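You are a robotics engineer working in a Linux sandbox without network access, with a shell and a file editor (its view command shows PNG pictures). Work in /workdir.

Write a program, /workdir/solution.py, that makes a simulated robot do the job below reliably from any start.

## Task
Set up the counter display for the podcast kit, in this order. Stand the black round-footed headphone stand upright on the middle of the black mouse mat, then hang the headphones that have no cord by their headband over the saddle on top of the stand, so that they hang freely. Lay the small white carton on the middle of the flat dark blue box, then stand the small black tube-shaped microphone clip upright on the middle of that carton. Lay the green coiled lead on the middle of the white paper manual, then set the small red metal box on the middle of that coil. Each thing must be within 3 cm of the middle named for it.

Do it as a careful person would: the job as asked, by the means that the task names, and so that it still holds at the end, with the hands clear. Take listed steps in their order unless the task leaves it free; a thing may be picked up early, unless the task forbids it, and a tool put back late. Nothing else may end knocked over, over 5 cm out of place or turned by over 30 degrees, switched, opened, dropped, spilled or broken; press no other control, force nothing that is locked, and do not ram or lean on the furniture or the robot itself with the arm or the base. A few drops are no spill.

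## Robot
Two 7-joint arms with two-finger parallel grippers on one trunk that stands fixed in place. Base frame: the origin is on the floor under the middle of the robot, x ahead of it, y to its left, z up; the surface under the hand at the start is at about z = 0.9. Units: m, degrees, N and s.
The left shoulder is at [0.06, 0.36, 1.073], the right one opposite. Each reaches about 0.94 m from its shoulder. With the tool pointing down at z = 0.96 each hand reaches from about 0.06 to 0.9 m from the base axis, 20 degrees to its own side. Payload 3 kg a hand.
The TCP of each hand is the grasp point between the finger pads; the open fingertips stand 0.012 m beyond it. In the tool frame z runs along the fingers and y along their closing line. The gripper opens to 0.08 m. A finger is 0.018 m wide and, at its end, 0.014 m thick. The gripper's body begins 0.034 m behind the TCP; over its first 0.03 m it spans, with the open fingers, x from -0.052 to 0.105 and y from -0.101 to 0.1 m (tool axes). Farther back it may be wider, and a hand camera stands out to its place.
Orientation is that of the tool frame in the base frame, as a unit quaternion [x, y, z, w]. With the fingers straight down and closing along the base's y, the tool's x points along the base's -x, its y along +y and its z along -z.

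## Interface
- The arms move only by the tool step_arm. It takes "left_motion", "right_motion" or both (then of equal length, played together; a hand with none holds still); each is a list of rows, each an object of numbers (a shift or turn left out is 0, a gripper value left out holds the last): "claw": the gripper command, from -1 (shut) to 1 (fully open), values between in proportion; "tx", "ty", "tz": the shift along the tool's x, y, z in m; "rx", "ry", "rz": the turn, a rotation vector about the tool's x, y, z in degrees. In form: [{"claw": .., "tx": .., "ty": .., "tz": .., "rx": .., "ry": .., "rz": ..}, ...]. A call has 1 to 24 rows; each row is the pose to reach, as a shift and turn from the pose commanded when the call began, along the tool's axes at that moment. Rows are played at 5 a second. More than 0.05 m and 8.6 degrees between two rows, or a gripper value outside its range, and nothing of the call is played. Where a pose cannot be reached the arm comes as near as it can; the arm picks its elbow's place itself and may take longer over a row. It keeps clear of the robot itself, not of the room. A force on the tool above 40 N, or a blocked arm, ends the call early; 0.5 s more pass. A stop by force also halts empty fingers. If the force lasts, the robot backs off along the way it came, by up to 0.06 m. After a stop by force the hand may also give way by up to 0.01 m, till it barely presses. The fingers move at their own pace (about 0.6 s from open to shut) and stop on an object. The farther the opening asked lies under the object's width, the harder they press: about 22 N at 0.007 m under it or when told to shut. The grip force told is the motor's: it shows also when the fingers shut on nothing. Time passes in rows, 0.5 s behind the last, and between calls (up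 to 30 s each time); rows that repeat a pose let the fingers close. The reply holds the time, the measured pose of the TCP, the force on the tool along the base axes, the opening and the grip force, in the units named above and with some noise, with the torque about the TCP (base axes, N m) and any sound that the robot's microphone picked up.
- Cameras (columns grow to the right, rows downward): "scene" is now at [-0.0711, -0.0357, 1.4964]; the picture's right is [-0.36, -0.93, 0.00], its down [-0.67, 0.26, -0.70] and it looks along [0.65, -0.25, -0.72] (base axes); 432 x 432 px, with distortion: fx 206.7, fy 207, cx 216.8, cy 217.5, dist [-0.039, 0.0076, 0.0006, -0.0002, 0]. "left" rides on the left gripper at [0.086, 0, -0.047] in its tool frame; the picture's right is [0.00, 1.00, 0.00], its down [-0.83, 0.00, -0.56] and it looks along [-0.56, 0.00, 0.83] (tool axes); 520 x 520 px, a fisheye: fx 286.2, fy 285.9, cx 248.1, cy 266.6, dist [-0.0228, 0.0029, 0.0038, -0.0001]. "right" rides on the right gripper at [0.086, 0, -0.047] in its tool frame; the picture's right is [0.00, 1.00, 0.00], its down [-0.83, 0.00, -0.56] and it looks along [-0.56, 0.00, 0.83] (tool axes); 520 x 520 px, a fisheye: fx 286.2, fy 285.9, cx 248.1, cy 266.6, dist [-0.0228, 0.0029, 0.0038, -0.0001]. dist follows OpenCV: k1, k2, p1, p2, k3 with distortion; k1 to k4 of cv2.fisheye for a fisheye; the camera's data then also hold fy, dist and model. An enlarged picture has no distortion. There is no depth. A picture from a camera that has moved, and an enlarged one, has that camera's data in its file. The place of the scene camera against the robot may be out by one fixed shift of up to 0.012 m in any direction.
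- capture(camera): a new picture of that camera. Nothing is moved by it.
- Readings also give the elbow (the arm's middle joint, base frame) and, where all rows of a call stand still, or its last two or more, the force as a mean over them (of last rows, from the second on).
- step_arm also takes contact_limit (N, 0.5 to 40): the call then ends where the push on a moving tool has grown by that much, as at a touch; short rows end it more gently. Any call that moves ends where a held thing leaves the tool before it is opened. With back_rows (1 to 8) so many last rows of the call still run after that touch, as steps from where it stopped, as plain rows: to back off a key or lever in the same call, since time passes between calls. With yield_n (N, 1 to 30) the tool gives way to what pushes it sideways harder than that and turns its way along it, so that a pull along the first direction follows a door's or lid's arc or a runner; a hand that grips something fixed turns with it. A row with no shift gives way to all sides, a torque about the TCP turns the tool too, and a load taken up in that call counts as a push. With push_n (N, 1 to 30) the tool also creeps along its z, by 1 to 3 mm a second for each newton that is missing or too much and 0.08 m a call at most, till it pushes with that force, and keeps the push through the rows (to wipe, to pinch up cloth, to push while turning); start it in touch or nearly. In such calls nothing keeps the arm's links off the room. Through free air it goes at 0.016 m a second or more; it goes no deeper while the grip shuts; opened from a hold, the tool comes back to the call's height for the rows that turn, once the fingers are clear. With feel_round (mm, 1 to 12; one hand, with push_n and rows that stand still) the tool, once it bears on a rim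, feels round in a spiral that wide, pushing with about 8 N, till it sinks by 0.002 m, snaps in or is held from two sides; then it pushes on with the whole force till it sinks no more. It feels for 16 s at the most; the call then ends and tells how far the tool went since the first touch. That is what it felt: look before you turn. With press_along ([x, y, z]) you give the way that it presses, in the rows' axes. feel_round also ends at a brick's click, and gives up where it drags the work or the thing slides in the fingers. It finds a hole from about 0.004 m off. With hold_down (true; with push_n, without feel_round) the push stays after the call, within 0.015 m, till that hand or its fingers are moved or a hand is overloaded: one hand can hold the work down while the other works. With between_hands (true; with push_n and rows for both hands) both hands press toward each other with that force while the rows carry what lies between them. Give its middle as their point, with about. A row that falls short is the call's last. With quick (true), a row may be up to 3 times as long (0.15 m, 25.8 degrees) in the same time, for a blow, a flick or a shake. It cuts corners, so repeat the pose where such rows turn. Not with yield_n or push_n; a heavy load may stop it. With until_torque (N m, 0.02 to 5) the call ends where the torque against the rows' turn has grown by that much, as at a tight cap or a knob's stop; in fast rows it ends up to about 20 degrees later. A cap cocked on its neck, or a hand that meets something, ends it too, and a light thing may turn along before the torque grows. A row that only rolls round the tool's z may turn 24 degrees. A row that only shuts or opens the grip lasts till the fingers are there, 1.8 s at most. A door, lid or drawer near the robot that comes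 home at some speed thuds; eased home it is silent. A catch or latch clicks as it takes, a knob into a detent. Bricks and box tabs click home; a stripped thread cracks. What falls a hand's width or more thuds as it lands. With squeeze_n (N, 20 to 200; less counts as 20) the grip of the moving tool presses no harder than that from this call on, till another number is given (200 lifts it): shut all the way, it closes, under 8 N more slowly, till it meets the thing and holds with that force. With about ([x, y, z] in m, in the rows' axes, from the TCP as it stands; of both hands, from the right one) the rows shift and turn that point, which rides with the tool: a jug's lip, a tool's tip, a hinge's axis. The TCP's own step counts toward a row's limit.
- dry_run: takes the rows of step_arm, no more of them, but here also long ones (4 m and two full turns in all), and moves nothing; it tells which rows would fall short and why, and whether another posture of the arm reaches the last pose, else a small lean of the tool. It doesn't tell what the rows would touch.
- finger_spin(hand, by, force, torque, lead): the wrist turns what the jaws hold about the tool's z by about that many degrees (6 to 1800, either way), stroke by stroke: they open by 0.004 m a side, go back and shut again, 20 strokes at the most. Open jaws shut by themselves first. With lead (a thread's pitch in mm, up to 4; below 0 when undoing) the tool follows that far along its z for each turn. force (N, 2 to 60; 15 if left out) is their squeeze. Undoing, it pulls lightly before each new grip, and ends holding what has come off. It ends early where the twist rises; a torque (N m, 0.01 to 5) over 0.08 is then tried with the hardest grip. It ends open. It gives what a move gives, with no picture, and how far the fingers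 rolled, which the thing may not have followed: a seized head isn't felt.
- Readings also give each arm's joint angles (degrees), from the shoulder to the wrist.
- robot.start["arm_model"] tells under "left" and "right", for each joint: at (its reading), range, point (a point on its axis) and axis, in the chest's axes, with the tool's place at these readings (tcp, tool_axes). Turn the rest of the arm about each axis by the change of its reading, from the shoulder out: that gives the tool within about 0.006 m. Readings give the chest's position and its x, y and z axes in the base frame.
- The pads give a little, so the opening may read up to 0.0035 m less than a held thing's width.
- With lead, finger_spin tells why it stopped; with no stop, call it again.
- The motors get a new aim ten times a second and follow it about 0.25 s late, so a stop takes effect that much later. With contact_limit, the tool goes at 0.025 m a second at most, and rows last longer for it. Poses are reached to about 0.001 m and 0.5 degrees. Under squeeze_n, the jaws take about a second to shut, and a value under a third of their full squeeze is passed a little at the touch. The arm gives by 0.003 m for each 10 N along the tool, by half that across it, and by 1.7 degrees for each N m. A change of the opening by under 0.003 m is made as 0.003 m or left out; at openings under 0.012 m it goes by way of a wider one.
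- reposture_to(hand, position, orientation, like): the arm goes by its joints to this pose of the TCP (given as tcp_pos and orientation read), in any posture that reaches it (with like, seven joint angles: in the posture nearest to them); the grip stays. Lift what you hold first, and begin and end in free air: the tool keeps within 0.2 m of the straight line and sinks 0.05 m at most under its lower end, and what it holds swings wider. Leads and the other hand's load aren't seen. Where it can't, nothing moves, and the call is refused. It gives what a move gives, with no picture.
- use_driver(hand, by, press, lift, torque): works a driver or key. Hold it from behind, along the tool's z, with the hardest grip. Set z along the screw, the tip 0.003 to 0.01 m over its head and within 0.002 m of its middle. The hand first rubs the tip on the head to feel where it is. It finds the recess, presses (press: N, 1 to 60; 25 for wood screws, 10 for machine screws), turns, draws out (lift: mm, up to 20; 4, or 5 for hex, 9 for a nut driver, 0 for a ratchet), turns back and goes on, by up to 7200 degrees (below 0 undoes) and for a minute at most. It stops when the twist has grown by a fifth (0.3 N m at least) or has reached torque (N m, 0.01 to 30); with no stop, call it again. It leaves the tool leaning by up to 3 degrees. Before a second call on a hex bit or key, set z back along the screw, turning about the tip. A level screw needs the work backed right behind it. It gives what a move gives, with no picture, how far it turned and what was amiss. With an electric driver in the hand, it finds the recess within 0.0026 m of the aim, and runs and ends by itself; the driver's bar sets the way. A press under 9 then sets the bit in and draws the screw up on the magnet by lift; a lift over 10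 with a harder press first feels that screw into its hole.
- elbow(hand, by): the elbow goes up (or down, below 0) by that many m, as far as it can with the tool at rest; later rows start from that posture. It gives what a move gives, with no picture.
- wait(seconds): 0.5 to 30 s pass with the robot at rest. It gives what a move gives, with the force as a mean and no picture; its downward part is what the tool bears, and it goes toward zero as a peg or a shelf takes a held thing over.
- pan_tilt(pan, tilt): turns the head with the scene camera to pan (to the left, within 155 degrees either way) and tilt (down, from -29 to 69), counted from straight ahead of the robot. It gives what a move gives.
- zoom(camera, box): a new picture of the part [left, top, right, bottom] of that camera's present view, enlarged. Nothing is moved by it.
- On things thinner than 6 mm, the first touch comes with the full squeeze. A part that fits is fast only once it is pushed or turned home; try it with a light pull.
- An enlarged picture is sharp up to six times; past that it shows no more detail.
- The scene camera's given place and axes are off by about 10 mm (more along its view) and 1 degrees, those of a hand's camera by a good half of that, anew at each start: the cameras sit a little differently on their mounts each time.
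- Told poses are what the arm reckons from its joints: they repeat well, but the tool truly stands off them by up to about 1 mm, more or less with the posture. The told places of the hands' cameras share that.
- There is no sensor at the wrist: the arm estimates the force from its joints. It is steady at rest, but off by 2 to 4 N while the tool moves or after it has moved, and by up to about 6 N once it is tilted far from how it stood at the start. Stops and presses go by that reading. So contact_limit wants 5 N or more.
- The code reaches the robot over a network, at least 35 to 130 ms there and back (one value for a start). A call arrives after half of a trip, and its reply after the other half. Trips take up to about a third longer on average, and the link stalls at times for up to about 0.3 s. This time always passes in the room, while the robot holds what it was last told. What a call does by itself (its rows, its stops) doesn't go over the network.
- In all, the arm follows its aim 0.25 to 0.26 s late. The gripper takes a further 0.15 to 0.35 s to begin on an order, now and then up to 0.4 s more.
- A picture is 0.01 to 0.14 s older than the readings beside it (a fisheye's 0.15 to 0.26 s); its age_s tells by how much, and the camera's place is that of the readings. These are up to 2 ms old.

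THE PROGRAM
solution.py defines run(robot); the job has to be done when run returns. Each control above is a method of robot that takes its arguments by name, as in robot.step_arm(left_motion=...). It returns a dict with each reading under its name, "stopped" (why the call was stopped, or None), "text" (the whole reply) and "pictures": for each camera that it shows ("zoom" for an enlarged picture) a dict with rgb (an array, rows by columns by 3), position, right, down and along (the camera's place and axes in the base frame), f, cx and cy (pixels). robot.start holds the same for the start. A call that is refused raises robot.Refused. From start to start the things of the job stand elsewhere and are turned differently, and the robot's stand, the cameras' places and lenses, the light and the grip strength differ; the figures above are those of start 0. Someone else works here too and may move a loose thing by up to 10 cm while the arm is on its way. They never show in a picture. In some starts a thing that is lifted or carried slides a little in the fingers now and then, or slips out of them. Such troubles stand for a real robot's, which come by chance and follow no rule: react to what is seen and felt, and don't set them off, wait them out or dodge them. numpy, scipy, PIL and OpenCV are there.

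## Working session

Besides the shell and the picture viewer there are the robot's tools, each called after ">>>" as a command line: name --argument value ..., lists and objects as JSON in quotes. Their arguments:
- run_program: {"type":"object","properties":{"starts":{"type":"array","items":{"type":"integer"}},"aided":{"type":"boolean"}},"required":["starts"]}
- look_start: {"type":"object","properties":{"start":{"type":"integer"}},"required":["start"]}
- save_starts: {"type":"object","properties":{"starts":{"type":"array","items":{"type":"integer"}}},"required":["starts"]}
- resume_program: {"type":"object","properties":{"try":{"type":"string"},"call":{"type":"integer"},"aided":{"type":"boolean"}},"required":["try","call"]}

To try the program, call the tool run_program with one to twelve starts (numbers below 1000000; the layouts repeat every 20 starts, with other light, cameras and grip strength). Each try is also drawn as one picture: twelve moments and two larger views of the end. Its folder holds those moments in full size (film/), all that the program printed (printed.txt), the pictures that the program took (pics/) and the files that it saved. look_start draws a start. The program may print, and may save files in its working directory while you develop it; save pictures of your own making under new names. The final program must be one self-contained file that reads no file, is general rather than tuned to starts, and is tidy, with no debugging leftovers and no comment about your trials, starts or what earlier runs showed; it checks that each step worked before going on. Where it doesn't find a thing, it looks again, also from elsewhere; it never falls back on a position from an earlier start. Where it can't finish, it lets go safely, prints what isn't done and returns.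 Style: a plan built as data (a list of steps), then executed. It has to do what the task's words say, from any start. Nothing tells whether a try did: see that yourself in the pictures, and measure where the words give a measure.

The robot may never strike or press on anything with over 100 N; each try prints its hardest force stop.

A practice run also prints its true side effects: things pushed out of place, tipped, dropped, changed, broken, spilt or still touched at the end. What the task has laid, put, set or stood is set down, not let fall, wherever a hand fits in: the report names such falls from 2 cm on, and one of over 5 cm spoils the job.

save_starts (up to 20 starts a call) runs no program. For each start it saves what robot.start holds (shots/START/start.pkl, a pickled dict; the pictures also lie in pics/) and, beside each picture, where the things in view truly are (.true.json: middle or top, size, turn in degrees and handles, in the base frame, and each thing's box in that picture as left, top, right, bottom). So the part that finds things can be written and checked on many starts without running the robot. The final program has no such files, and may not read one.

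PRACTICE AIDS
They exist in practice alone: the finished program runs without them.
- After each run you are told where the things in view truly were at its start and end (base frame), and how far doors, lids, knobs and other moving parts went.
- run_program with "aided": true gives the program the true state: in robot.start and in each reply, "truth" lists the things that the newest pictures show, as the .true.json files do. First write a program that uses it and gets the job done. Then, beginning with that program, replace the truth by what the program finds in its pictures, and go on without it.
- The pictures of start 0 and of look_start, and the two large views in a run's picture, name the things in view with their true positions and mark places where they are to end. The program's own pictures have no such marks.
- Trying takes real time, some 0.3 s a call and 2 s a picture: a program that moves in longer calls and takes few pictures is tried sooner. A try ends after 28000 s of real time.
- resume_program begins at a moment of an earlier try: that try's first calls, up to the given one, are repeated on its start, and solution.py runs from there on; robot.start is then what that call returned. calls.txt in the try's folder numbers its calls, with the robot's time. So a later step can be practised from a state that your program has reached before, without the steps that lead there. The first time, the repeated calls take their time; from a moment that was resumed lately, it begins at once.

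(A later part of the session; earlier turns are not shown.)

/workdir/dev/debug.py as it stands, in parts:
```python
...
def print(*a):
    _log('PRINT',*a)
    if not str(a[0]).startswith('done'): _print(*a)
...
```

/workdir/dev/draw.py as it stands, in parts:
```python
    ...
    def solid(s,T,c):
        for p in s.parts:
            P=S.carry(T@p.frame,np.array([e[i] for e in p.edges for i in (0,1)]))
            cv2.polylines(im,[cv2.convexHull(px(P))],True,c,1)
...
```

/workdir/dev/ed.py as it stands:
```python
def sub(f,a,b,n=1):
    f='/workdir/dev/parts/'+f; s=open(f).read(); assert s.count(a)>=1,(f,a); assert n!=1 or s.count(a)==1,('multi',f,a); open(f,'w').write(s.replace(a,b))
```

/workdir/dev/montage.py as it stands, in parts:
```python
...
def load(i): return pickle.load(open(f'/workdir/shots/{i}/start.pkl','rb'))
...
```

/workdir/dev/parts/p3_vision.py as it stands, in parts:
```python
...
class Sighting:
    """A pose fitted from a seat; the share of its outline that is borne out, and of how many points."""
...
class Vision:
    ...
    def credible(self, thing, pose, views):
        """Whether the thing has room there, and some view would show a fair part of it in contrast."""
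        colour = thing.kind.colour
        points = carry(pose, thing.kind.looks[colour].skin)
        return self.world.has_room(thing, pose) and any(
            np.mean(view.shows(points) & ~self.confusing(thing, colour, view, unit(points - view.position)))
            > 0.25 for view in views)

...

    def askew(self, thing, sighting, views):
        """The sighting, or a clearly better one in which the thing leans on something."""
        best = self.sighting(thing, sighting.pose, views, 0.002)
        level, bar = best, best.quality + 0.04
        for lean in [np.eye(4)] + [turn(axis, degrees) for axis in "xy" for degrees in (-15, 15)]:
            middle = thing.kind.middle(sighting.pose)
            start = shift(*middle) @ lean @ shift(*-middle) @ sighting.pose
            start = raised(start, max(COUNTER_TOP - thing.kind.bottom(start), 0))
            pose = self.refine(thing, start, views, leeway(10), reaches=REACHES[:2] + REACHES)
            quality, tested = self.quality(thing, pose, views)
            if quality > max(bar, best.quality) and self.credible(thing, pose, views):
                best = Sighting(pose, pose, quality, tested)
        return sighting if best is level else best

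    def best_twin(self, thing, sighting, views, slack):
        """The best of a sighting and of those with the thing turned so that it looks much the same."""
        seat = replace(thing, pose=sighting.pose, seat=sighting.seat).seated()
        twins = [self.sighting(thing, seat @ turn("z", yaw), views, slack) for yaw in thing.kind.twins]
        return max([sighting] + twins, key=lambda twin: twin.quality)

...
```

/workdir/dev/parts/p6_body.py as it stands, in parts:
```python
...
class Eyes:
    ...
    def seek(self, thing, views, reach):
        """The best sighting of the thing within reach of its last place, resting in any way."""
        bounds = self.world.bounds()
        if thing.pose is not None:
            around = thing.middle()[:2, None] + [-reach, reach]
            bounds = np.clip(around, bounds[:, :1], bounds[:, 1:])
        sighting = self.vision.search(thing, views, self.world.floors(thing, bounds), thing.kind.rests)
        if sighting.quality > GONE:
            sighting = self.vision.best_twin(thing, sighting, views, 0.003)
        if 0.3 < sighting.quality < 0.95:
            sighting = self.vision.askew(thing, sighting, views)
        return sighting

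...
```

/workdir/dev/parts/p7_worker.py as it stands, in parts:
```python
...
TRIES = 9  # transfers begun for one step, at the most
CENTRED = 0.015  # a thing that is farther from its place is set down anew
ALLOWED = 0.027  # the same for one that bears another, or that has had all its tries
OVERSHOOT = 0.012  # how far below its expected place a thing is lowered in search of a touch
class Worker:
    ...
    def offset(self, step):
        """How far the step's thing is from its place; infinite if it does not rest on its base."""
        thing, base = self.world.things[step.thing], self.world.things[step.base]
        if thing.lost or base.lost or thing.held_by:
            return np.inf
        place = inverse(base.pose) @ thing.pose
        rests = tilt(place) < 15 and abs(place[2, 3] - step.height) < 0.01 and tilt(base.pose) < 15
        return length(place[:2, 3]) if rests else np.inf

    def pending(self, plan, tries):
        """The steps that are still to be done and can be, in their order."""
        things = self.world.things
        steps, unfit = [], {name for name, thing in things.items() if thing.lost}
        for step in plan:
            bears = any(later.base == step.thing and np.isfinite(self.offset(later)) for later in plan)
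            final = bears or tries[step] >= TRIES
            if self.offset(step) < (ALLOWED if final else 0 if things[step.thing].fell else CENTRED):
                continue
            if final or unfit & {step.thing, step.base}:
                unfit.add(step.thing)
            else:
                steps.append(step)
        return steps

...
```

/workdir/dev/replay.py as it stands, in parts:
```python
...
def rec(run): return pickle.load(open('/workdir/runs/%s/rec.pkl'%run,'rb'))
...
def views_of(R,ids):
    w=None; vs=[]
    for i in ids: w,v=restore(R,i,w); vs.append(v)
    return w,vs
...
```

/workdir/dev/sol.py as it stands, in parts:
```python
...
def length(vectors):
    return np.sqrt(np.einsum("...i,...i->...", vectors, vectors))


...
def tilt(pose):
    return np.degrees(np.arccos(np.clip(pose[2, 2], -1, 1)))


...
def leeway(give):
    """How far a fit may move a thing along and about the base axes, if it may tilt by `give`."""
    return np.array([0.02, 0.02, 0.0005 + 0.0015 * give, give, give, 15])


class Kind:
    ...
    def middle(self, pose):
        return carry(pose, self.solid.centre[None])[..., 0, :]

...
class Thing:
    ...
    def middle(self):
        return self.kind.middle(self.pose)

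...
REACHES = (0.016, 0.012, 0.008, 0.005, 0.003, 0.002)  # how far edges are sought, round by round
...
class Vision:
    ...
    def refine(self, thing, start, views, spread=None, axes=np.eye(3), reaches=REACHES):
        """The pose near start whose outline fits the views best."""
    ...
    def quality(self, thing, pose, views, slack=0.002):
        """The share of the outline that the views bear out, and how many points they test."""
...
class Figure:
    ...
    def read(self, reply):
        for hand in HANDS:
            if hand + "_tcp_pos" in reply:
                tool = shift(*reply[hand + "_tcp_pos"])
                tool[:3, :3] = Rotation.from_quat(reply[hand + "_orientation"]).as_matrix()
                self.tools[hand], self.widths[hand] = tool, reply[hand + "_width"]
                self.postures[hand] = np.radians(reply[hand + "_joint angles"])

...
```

```bash
cd /workdir; python - <<'E'
import json
d=json.load(open('shots/0/pics/000_scene.true.json')) if __import__('os').path.exists('shots/0/pics/000_scene.true.json') else None
import glob
print(glob.glob('shots/0/*')+glob.glob('shots/0/pics/*'))
for f in glob.glob('shots/0/**/*scene*.true.json',recursive=True)[:1]:
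    d=json.load(open(f))
    for t in (d if isinstance(d,list) else d.get('things',d)):
        s=json.dumps(t)
        if 'head' in s or 'stand' in s: print(s[:600])
E
ls runs/021_start27 runs/021_start27/film; cat dev/debug.py | head -120
```

```text
['shots/0/start.pkl', 'shots/0/pics', 'shots/0/pics/000_scene.png', 'shots/0/pics/000_left.json', 'shots/0/pics/000_left.png', 'shots/0/pics/000_scene.json', 'shots/0/pics/000_scene.true.json', 'shots/0/pics/000_right.true.json', 'shots/0/pics/000_right.png', 'shots/0/pics/000_left.true.json', 'shots/0/pics/000_right.json']
{"name": "headphone stand", "centre": [0.524, 0.048, 1.011], "size": [0.124, 0.124, 0.222], "yaw": 173.0, "tilt": 0, "foot_top_z": [0.9, 1.122], "box": [113, 174, 155, 239]}
{"name": "spare headphones", "centre": [0.371, -0.469, 1.004], "size": [0.178, 0.096, 0.208], "yaw": 99.0, "tilt": 0, "foot_top_z": [0.9, 1.108], "box": [256, 171, 306, 228]}
{"name": "headphone stand saddle", "top": [0.524, 0.048, 1.121], "size": [0.026, 0.05], "yaw": 173.0}
runs/021_start27:
calls.txt
film
film.png
log.txt
pics
printed.txt
rec.pkl
solution.py

runs/021_start27/film:
00_0s.png
01_43s.png
02_76s.png
03_114s.png
04_145s.png
05_171s.png
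06_191s.png
07_224s.png
08_273s.png
09_324s.png
10_410s.png
11_438s.png


# ---------------- development logging ----------------
import pickle, time
_NAMES={'blue box':'adapter box','red box':'direct box','coil':'coiled lead','manual':'manual','carton':'microphone carton','headphones':'spare headphones','mat':'mouse mat','stand':'headphone stand','clip':'microphone clip'}
_D={'truth':{}, 'clock':0,'frames':[],'worker':None,'n':0,'calls':[]}
_print=print
def _log(*a):
    with open('log.txt','a') as f: _print('[%5.1f #%d]'%(_D['clock'],_D['n']),*a,file=f)
def print(*a):
    _log('PRINT',*a)
    if not str(a[0]).startswith('done'): _print(*a)
def _err(t,pose=None):
    pose=t.pose if pose is None else pose
    e=_D['truth'].get(_NAMES.get(t.name))
    if pose is None: return 'none'
    s='at %s y%d t%d'%(np.round(t.kind.middle(pose),3),heading(pose),tilt(pose))
    if e is None: return s
    d=(t.kind.middle(pose)-np.array(e['centre']))*1000
    a=(heading(pose)-e['yaw']+t.kind.symmetry/2)%t.kind.symmetry-t.kind.symmetry/2
    return s+' ERR %d %d %d a%d (tilt %s)'%(*np.round(d),round(a),e.get('tilt'))
def _wrap(cls,name,after=None,before=None):
    f=getattr(cls,name)
    def g(self,*a,**k):
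        t=time.process_time(); b=before(self,*a,**k) if before else None
        r=f(self,*a,**k)
        if after: after(self,r,b,time.process_time()-t,*a,**k)
        return r
    setattr(cls,name,g)
def _state():
    w=_D['worker']; F=w.figure; W=w.eyes.world
    return dict(tools=dict(F.tools),postures=dict(F.postures),widths=dict(F.widths),mounts={k:v.copy() for k,v in w.eyes.mounts.items()},
        corner=(W.front,W.right) if W else None,things={n:(t.pose,t.seat,t.held_by,t.lost) for n,t in W.things.items()} if W else {},truth=dict(_D['truth']),clock=_D['clock'],n=_D['n'])
def _call(self,r,b,dt,control,**k):
    _D['clock']=r.get('clock',_D['clock']); _D['n']+=1
    if control=='capture':
        if 'truth' in r: _D['truth']={t['name']:t for t in r['truth']}
        c=k['camera']; _D['frames'].append(dict(_state(),camera=c,picture=r['pictures'][c])); _log('capture',c,'frame',len(_D['frames'])-1)
        return
    h=k.get('hand') or ('left' if 'left_motion' in k else 'right')
    _D['calls'].append((control,k,{a:v for a,v in r.items() if a not in('pictures','truth')}))
    ex=''
    if control=='reposture_to': ex=' dq %.0f'%np.abs(np.array(k['like'])-r[h+'_joint angles']).max()
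    if control=='step_arm': ex=' rows %d%s'%(len(k[h+'_motion']),' guard' if 'contact_limit' in k else '')
    snd=[l for l in r['text'].split('\n') if 'sound' in l.lower() or 'thud' in l.lower()]
    _log(control,h[0]+ex,np.round(r[h+'_tcp_pos'],3),'w',r[h+'_width'],'g',r[h+'_grip_force'],'F',r[h+'_ft_force'],r['stopped'] or '',*snd)
_wrap(Body,'call',_call)
def _follow(self,r,b,dt,t,views,demanded):
    q=self.vision.quality(t,t.pose,views,0.003); d=gap(b,t.pose)
    if len(views)==1 or t.lost or q[0]<0.85 or d[0]>0.004:
        _log('  follow',t.name,'LOST' if t.lost else '','q %.2f n %d'%q,'moved %.0f mm %.0f'%(d[0]*1000,d[1]),_err(t))
_wrap(Eyes,'follow',_follow,lambda self,t,*a,**k:t.pose)
_wrap(Eyes,'locate',lambda self,r,b,dt,t,views:_log('  LOCATE',t.name,'LOST' if t.lost else '','q %.2f v %d'%(r,len(views)),_err(t),'%.1fs'%dt))
_wrap(Eyes,'follow_held',lambda self,r,b,dt,t,views:_log('  held',t.name,'q %.2f n %d'%self.vision.quality(t,t.pose,views),'moved %.0f mm %.0f'%(gap(b,t.pose)[0]*1000,gap(b,t.pose)[1]),_err(t)),lambda self,t,*a,**k:t.pose)
_wrap(Eyes,'seek',lambda self,r,b,dt,t,views,reach:_log('  seek',t.name,reach,'q %.2f n %d'%(r.quality,r.tested),_err(t,r.pose) if r.pose is not None else '','%.1fs'%dt))
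def _all(self,r,b,dt,views,jaws):
    _log('corner',self.world.front,self.world.right,'%.1fs'%dt,{k:np.r_[v[:3]*1000,np.degrees(v[3:])].round(1).tolist() for k,v in self.mounts.items()})
    for t in self.world.things.values(): _log('  ',t.name,'LOST' if t.lost else 'q %.2f n %d '%self.vision.quality(t,t.pose,views)+_err(t))
_wrap(Eyes,'find_all',_all)
_wrap(Worker,'choose',lambda self,r,b,dt,steps:_log('CHOOSE',r[0].name,'->',r[1].name if r[1] else 'counter',r[2].hold.hand,'cost %.1f/%.1f lean %d h %d'%(r[2].hold.cost,r[2].cost,180-tilt(r[2].hold.tool),100*(r[2].route[-4][2,3]-r[2].hold.tool[2,3])+.5),'%.1fs'%dt))
_wrap(Worker,'review',lambda self,r,b,dt:(_log('REVIEWED',' '.join('%.0f'%(1000*self.offset(s)) for s in PLAN),'%.1fs'%dt),_dump()))
_wrap(Worker,'survey',before=lambda self:_D.update(worker=self))
_wrap(Worker,'lower',lambda self,r,b,dt,t,pose,*a:_log('  lowered',r,'dz %.1f'%((t.pose[2,3]-pose[2,3])*1000)))
def _dump():
    pickle.dump(dict(frames=_D['frames'],calls=_D['calls'],start=_D['start']),open('rec.pkl','wb'))
_run=run
def run(robot):
    _D['start']=dict(robot.start)
    if 'truth' in robot.start: _D['truth']={t['name']:t for t in robot.start['truth']}
    try: _run(robot)
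    finally: _dump()
_DROP={}
_carry=Worker.carry
def _carry2(self,thing,route,**k):
    if thing.name in _DROP and len(route)>2:
        share=_DROP.pop(thing.name); hand=thing.held_by
        tools=sampled(route); n=min(int(share*len(tools)),len(tools)-1)
        _carry(self,thing,[route[0]]+list(tools[:n+1]))
        with self.holding(thing):
            _log('PRACTICE DROP',thing.name)
            self.body.set_jaws(hand,min(self.figure.widths[hand]+0.02,0.08)); self.body.follow(hand,[raised(self.figure.tools[hand],0.02)]); self.body.set_jaws(hand,0)
    return _carry(self,thing,route,**k)
Worker.carry=_carry2
_RESUME=None; _ONLY=None
_run2=run
class _Proxy:
    def __init__(s,r,start): s._r=r; s.start=start
    def __getattr__(s,n): return getattr(s._r,n)
def run(robot):
    if _RESUME:
        R=pickle.load(open('/workdir/runs/%s/rec.pkl'%_RESUME[0],'rb')); f=R['frames'][_RESUME[1]]
        robot=_Proxy(robot,{**R['start'],**robot.start})
        def survey(w):
            _D['worker']=w; w.figure.read(w.body.call('wait',seconds=0.5))
            for c,m in f['mounts'].items(): w.eyes.mounts[c][:]=m
            w.world=w.eyes.world=World(*f['corner']); w.eyes.vision=Vision(w.world); w.planner=Planner(w.world,w.figure)
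            for n,(p,s,h,l) in f['things'].items():
                t=w.world.things[n]; t.pose,t.seat,t.held_by,t.lost=p,s,h,l
            w.review()
        Worker.survey=survey
    if _ONLY:
        PLAN[:]=[s for s in PLAN if s.thing in _ONLY]
    _run2(robot)
```

```bash
cd /workdir/runs; grep -h "LOCATE headphones" */log.txt | sed -E 's/ +/ /g' | cut -c1-130 | tail -40; grep -l "LOCATE headphones" */log.txt | tr '\n' ' '
```

```text
[109.0 #62] LOCATE headphones LOST q 0.04 v 3 at [ 0.474 -0.25 1.052] y42 t0 ERR 125 225 1015 a9 (tilt 101) 2.2s
[114.7 #64] LOCATE headphones LOST q 0.03 v 4 at [ 0.474 -0.25 1.052] y42 t0 ERR 125 225 1015 a9 (tilt 101) 2.0s
[119.8 #66] LOCATE headphones LOST q 0.03 v 5 at [ 0.474 -0.25 1.052] y42 t0 ERR 125 225 1015 a9 (tilt 101) 2.7s
[125.3 #68] LOCATE headphones LOST q 0.03 v 6 at [ 0.474 -0.25 1.052] y42 t0 ERR 125 225 1015 a9 (tilt 101) 3.0s
[133.2 #71] LOCATE headphones LOST q 0.03 v 7 at [ 0.474 -0.25 1.052] y42 t0 ERR 125 225 1015 a9 (tilt 101) 3.5s
[138.7 #73] LOCATE headphones LOST q 0.03 v 8 at [ 0.474 -0.25 1.052] y42 t0 ERR 125 225 1015 a9 (tilt 101) 3.6s
[177.5 #93] LOCATE headphones LOST q 0.04 v 3 at [ 0.474 -0.25 1.052] y42 t0 ERR 125 225 1015 a9 (tilt 101) 1.9s
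[185.8 #95] LOCATE headphones LOST q 0.03 v 4 at [ 0.474 -0.25 1.052] y42 t0 ERR 125 225 1015 a9 (tilt 101) 1.9s
[190.8 #97] LOCATE headphones LOST q 0.03 v 5 at [ 0.474 -0.25 1.052] y42 t0 ERR 125 225 1015 a9 (tilt 101) 3.3s
[196.8 #99] LOCATE headphones LOST q 0.03 v 6 at [ 0.474 -0.25 1.052] y42 t0 ERR 125 225 1015 a9 (tilt 101) 3.0s
[205.5 #102] LOCATE headphones LOST q 0.03 v 7 at [ 0.474 -0.25 1.052] y42 t0 ERR 125 225 1015 a9 (tilt 101) 3.1s
[211.4 #104] LOCATE headphones LOST q 0.03 v 8 at [ 0.474 -0.25 1.052] y42 t0 ERR 125 225 1015 a9 (tilt 101) 3.0s
[247.7 #124] LOCATE headphones q 0.76 v 3 at [0.632 0.492 0.946] y79 t94 ERR 283 967 909 a46 (tilt 101) 3.5s
[278.9 #142] LOCATE headphones q 0.84 v 3 at [0.644 0.492 0.945] y82 t94 ERR 295 967 908 a49 (tilt 101) 0.6s
[300.0 #157] LOCATE headphones q 0.81 v 3 at [0.645 0.492 0.945] y83 t94 ERR 296 967 908 a50 (tilt 101) 0.6s
[325.9 #175] LOCATE headphones q 0.81 v 3 at [0.645 0.493 0.945] y83 t94 ERR 296 968 908 a51 (tilt 101) 1.4s
[ 83.5 #44] LOCATE headphones q 0.93 v 3 at [ 0.476 -0.267 0.939] y122 t99 ERR 3 -1 -1 a-1 (tilt 97) 2.0s
[ 78.9 #44] LOCATE headphones q 0.97 v 3 at [ 0.524 -0.451 0.936] y103 t100 ERR -1 -1 -1 a0 (tilt 101) 1.1s
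[ 81.2 #45] LOCATE headphones q 0.95 v 3 at [ 0.43 -0.314 0.94 ] y124 t100 ERR 1 0 0 a-1 (tilt 97) 1.1s
[114.2 #60] LOCATE headphones q 0.96 v 3 at [ 0.435 -0.333 0.937] y128 t100 ERR -3 1 0 a-4 (tilt 101) 1.1s
[ 73.0 #44] LOCATE headphones q 0.97 v 3 at [ 0.601 -0.389 0.937] y47 t100 ERR 1 0 0 a-1 (tilt 101) 1.3s
[102.4 #59] LOCATE headphones q 0.94 v 3 at [ 0.585 -0.307 0.936] y42 t100 ERR -3 -1 -1 a-1 (tilt 101) 1.7s
[ 90.7 #44] LOCATE headphones q 0.95 v 3 at [ 0.455 -0.4 0.94 ] y27 t99 ERR 3 0 -5 a2 (tilt 93) 2.0s
[ 93.5 #45] LOCATE headphones q 0.93 v 3 at [ 0.543 -0.277 0.939] y33 t99 ERR 3 1 -7 a2 (tilt 92) 2.2s
[ 90.0 #44] LOCATE headphones q 0.96 v 3 at [ 0.48 -0.206 0.937] y19 t100 ERR 0 1 0 a0 (tilt 101) 1.6s
017_start17/log.txt 019_start18/log.txt 019_start19/log.txt 019_start25/log.txt 019_start37/log.txt 020_start32/log.txt 021_start27/log.txt 021_start30/log.txt 021_start35/log.txt 
```

```bash
cd /workdir/dev; cat replay.py; cat mk.py; cat ed.py; cat t_r.py | head -50
```

```text
from common import *
S=build.module('p8')
from sol import *
class FakeRobot:
    class Refused(Exception): pass
    def __init__(s,start): s.start=start
def rec(run): return pickle.load(open('/workdir/runs/%s/rec.pkl'%run,'rb'))
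def restore(R,i,w=None):
    f=R['frames'][i]
    w=w or Worker(FakeRobot(R['start'])); F=w.figure
    F.tools.update(f['tools']); F.postures.update(f['postures']); F.widths.update(f['widths'])
    for c,m in f['mounts'].items(): w.eyes.mounts[c][:]=m
    if f['corner']:
        if w.world is None:
            w.world=w.eyes.world=World(*f['corner']); w.eyes.vision=Vision(w.world); w.planner=Planner(w.world,F)
        for n,(p,s,h,l) in f['things'].items():
            t=w.world.things[n]; t.pose,t.seat,t.held_by,t.lost=p,s,h,l
    return w,w.eyes.view_of(f['picture'],f['camera'])
def views_of(R,ids):
    w=None; vs=[]
    for i in ids: w,v=restore(R,i,w); vs.append(v)
    return w,vs
def terr(R,i,t,pose):
    e=R['frames'][i]['truth'].get(NAMES.get(t.name))
    s='%s y%d t%d'%(np.round(t.kind.middle(pose),3),heading(pose),tilt(pose))
    return s+(' ERR %s yaw %s tilt %s'%(np.round((t.kind.middle(pose)-e['centre'])*1000),e['yaw'],e['tilt']) if e else '')
import sys,build
s=build.source()
if 'final' not in sys.argv:
    s+=open('/workdir/dev/debug.py').read()
    for a in sys.argv[1:]: s+=a+'\n'
compile(s,'solution.py','exec'); open('/workdir/solution.py','w').write(s); print(len(s.split('\n')),'lines')
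def sub(f,a,b,n=1):
    f='/workdir/dev/parts/'+f; s=open(f).read(); assert s.count(a)>=1,(f,a); assert n!=1 or s.count(a)==1,('multi',f,a); open(f,'w').write(s.replace(a,b))
# multi-view (review) quality and error over recorded runs
from replay import *
import sys,glob
names=sys.argv[1].split(',') if sys.argv[1]!='all' else list(NAMES); rows={n:[] for n in names}
rng=np.random.default_rng(0)
for run in sorted(glob.glob('/workdir/runs/%s*/rec.pkl'%(sys.argv[2] if len(sys.argv)>2 else '01[4-9]'))):
    run=run.split('/')[3]; R=rec(run); fr=R['frames']
    for i in range(5,len(fr)-2):
        if [f['camera'] for f in fr[i:i+3]]!=['left','right','scene'] or fr[i]['n']+2!=fr[i+2]['n']: continue
        w,vs=views_of(R,[i,i+1,i+2]); truth={}
        for f in fr[i:i+3]: truth.update(f['truth'])
        for n in names:
            e=truth.get(NAMES[n]); t=w.world.things[n]
            if e is None or t.pose is None or abs(e['tilt'])>3 or t.held_by or np.linalg.norm(t.middle()-e['centre'])>0.015: continue
            s=w.eyes.refit(t,vs)
            if s.tested<25: continue
            rows[n].append((run,i,s.quality,s.tested,1000*length((t.kind.middle(s.pose)-e['centre'])[:2]),abs((heading(s.pose)-e['yaw']+90)%180-90)))
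for n,r in rows.items():
    a=np.array([x[2:6] for x in r]); print(n,len(r),'q',np.percentile(a[:,0],[0,5,25,50]).round(2),'err',np.percentile(a[:,2],[50,90,97,100]).round(1),'yaw',np.percentile(a[:,3],[50,90,100]).round(1), ' worst',[(x[0],x[1]) for x in sorted(r,key=lambda x:x[2])[:2]])
```

```bash
cd /workdir/dev; cat > t_ax.py <<'E'
from replay import *
import re
for run in ['019_start18','019_start19','019_start25','019_start37','020_start32','021_start27','021_start30','021_start35']:
    R=rec(run); fr=R['frames']
    for i in range(5,len(fr)-3):
        if [f['camera'] for f in fr[i:i+3]]!=['left','right','scene']: continue
        e=fr[i+2]['truth'].get('spare headphones')
        if not e or e['tilt']<45 or not fr[i]['things']['headphones'][3]: continue
        w,vs=views_of(R,[i,i+1,i+2]); t=w.world.things['headphones']
        p,s,_,_=fr[i+3]['things']['headphones']
        t.pose,t.seat,t.lost=p,s,False
        out=[]
        for give in (0.3,3,10):
            pose=w.eyes.vision.refine(t,p,vs,leeway(give),reaches=REACHES[2:]+REACHES[3:])
            out.append('%s q%.2f t%.1f dz%.1f'%(give,w.eyes.vision.quality(t,pose,vs)[0],tilt(pose),1000*(t.kind.middle(pose)[2]-e['centre'][2])))
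        print(run,i,e['tilt'],out)
E
python t_ax.py
```

```text
019_start18 15 97 ['0.3 q0.93 t99.5 dz-0.4', '3 q0.91 t97.7 dz-0.6', '10 q0.91 t97.7 dz-0.7']
019_start19 15 101 ['0.3 q0.96 t100.8 dz-0.9', '3 q0.97 t101.1 dz-1.3', '10 q0.97 t101.1 dz-1.4']
019_start25 15 97 ['0.3 q0.95 t99.6 dz0.6', '3 q0.94 t98.4 dz0.8', '10 q0.94 t98.3 dz0.8']
019_start25 21 101 ['0.3 q0.96 t100.8 dz-0.3', '3 q0.95 t101.4 dz-0.3', '10 q0.95 t101.5 dz-0.3']
019_start37 15 101 ['0.3 q0.97 t100.9 dz-0.7', '3 q0.97 t101.4 dz-0.6', '10 q0.97 t101.4 dz-0.6']
020_start32 21 101 ['0.3 q0.94 t100.7 dz-1.9', '3 q0.94 t101.2 dz-2.6', '10 q0.94 t101.2 dz-2.7']
021_start27 15 93 ['0.3 q0.95 t99.1 dz-2.8', '3 q0.97 t92.9 dz0.2', '10 q0.97 t92.7 dz0.3']
021_start30 15 92 ['0.3 q0.93 t99.4 dz-6.0', '3 q0.96 t92.8 dz-2.0', '10 q0.95 t92.5 dz-1.9']
021_start35 15 101 ['0.3 q0.95 t100.9 dz-0.5', '3 q0.95 t101.3 dz-0.3', '10 q0.95 t101.3 dz-0.3']
```

```bash
cd /workdir/dev; cat > t_ax.py <<'E'
from replay import *
import glob
for run in sorted(glob.glob('/workdir/runs/0[12]*/rec.pkl')):
    run=run.split('/')[3]
    if 'LOCATE clip' not in open('/workdir/runs/%s/log.txt'%run).read(): continue
    R=rec(run); fr=R['frames']
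    for i in range(5,len(fr)-3):
        if [f['camera'] for f in fr[i:i+3]]!=['left','right','scene']: continue
        e=fr[i+2]['truth'].get('microphone clip') or fr[i+1]['truth'].get('microphone clip')
        if not e or e['tilt']<45 or not fr[i]['things']['clip'][3]: continue
        try: w,vs=views_of(R,[i,i+1,i+2])
        except Exception as x: print(run,x); continue
        t=w.world.things['clip']
        p,s,_,_=fr[i+3]['things']['clip']
        t.pose,t.seat,t.lost=p,s,False
        out=[]
        for give in (0.3,3,10):
            pose=w.eyes.vision.refine(t,p,vs,leeway(give),reaches=REACHES[2:]+REACHES[3:])
            out.append('%s q%.2f t%.1f dz%.1f'%(give,w.eyes.vision.quality(t,pose,vs)[0],tilt(pose),1000*(t.kind.middle(pose)[2]-e['centre'][2])))
        print(run,i,e['tilt'],e['centre'][2],e['size'],out)
E
python t_ax.py
```

```text
Traceback (most recent call last):
  File "/workdir/dev/t_ax.py", line 5, in <module>
    if 'LOCATE clip' not in open('/workdir/runs/%s/log.txt'%run).read(): continue
                            ~~~~^^^^^^^^^^^^^^^^^^^^^^^^^^^^^^^^
FileNotFoundError: [Errno 2] No such file or directory: '/workdir/runs/013_start4/log.txt'
```

```bash
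cd /workdir/dev; sed -i "s#'/workdir/runs/0\[12\]\*/rec.pkl'#'/workdir/runs/0[12]*/log.txt'#" t_ax.py; python t_ax.py
```

```text
018_start10 15 87 0.917 [0.038, 0.037, 0.07] ['0.3 q0.95 t89.9 dz0.9', '3 q0.95 t88.3 dz0.6', '10 q0.95 t86.4 dz0.6']
018_start7 15 87 0.917 [0.038, 0.037, 0.07] ['0.3 q0.97 t89.9 dz-0.4', '3 q0.97 t88.1 dz-0.8', '10 q0.97 t87.1 dz-0.9']
020_start13 43 87 0.917 [0.038, 0.037, 0.07] ['0.3 q0.97 t89.9 dz0.4', '3 q0.97 t87.7 dz-0.1', '10 q0.97 t86.5 dz-0.2']
020_start13 49 87 0.917 [0.038, 0.037, 0.07] ['0.3 q0.97 t89.9 dz0.6', '3 q0.97 t87.5 dz-0.0', '10 q0.97 t85.8 dz-0.3']
021_start27 63 79 0.918 [0.038, 0.037, 0.07] ['0.3 q0.95 t89.9 dz1.0', '3 q0.94 t85.9 dz0.9', '10 q0.94 t80.6 dz0.2']
021_start35 42 87 0.917 [0.038, 0.037, 0.07] ['0.3 q0.96 t90.0 dz-1.5', '3 q0.96 t88.7 dz-2.3', '10 q0.96 t87.9 dz-2.4']
```

```bash
cd /workdir/dev; python - <<'E'
from ed import sub
sub('p3_vision.py','''    def askew(self, thing, sighting, views):
        """The sighting, or a clearly better one in which the thing leans on something."""
        best = self.sighting(thing, sighting.pose, views, 0.002)
        level, bar = best, best.quality + 0.04
''','''    def loose_fit(self, thing, start, views, reaches):
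        """The fit that begins at this pose, with the thing free to tilt."""
        pose = self.refine(thing, start, views, leeway(10), reaches=reaches)
        return Sighting(pose, pose, *self.quality(thing, pose, views))

    def askew(self, thing, sighting, views):
        """The sighting, or a clearly better one in which the thing leans on something."""
        best, bar = sighting, self.sighting(thing, sighting.pose, views, 0.002).quality + 0.04
''')
sub('p3_vision.py','''            pose = self.refine(thing, start, views, leeway(10), reaches=REACHES[:2] + REACHES)
            quality, tested = self.quality(thing, pose, views)
            if quality > max(bar, best.quality) and self.credible(thing, pose, views):
                best = Sighting(pose, pose, quality, tested)
        return sighting if best is level else best
''','''            leaning = self.loose_fit(thing, start, views, REACHES[:2] + REACHES)
            if leaning.quality > bar and self.credible(thing, leaning.pose, views):
                best, bar = leaning, leaning.quality
        return best
''')
sub('p6_body.py','''            sighting = self.vision.best_twin(thing, sighting, views, 0.003)
        if 0.3''','''            sighting = self.vision.best_twin(thing, sighting, views, 0.003)
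            if tilt(sighting.pose) > 45:
                sighting = self.vision.loose_fit(thing, sighting.pose, views, REACHES[2:] + REACHES[3:])
        if 0.3''')
sub('p7_worker.py','''            bears = any(later.base == step.thing and np.isfinite(self.offset(later)) for later in plan)
            final = bears or tries[step] >= TRIES
''','''            bears = any(later.base == step.thing and np.isfinite(self.offset(later)) for later in plan)
            hangs = any(step.entry) and np.isfinite(self.offset(step))
            final = bears or hangs or tries[step] >= TRIES
''')
sub('p7_worker.py','''ALLOWED = 0.027  # the same for one that bears another, or that has had all its tries''','''ALLOWED = 0.027  # the same for one that hangs, bears another, or has had all its tries''')
E
python mk.py
```

```text
2169 lines
```

```bash
cd /workdir/dev; python - <<'E'
from ed import sub
sub('p7_worker.py','''        rests = tilt(place) < 15 and abs(place[2, 3] - step.height) < 0.01 and tilt(base.pose) < 15
        return length(place[:2, 3]) if rests else np.inf
''','''        distance = length(place[:2, 3])
        level = max(tilt(place), tilt(base.pose)) < 15 and abs(place[2, 3] - step.height) < 0.01
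        return distance if level and distance < base.kind.solid.radius else np.inf
''')
E
python mk.py
```

```text
2170 lines
```

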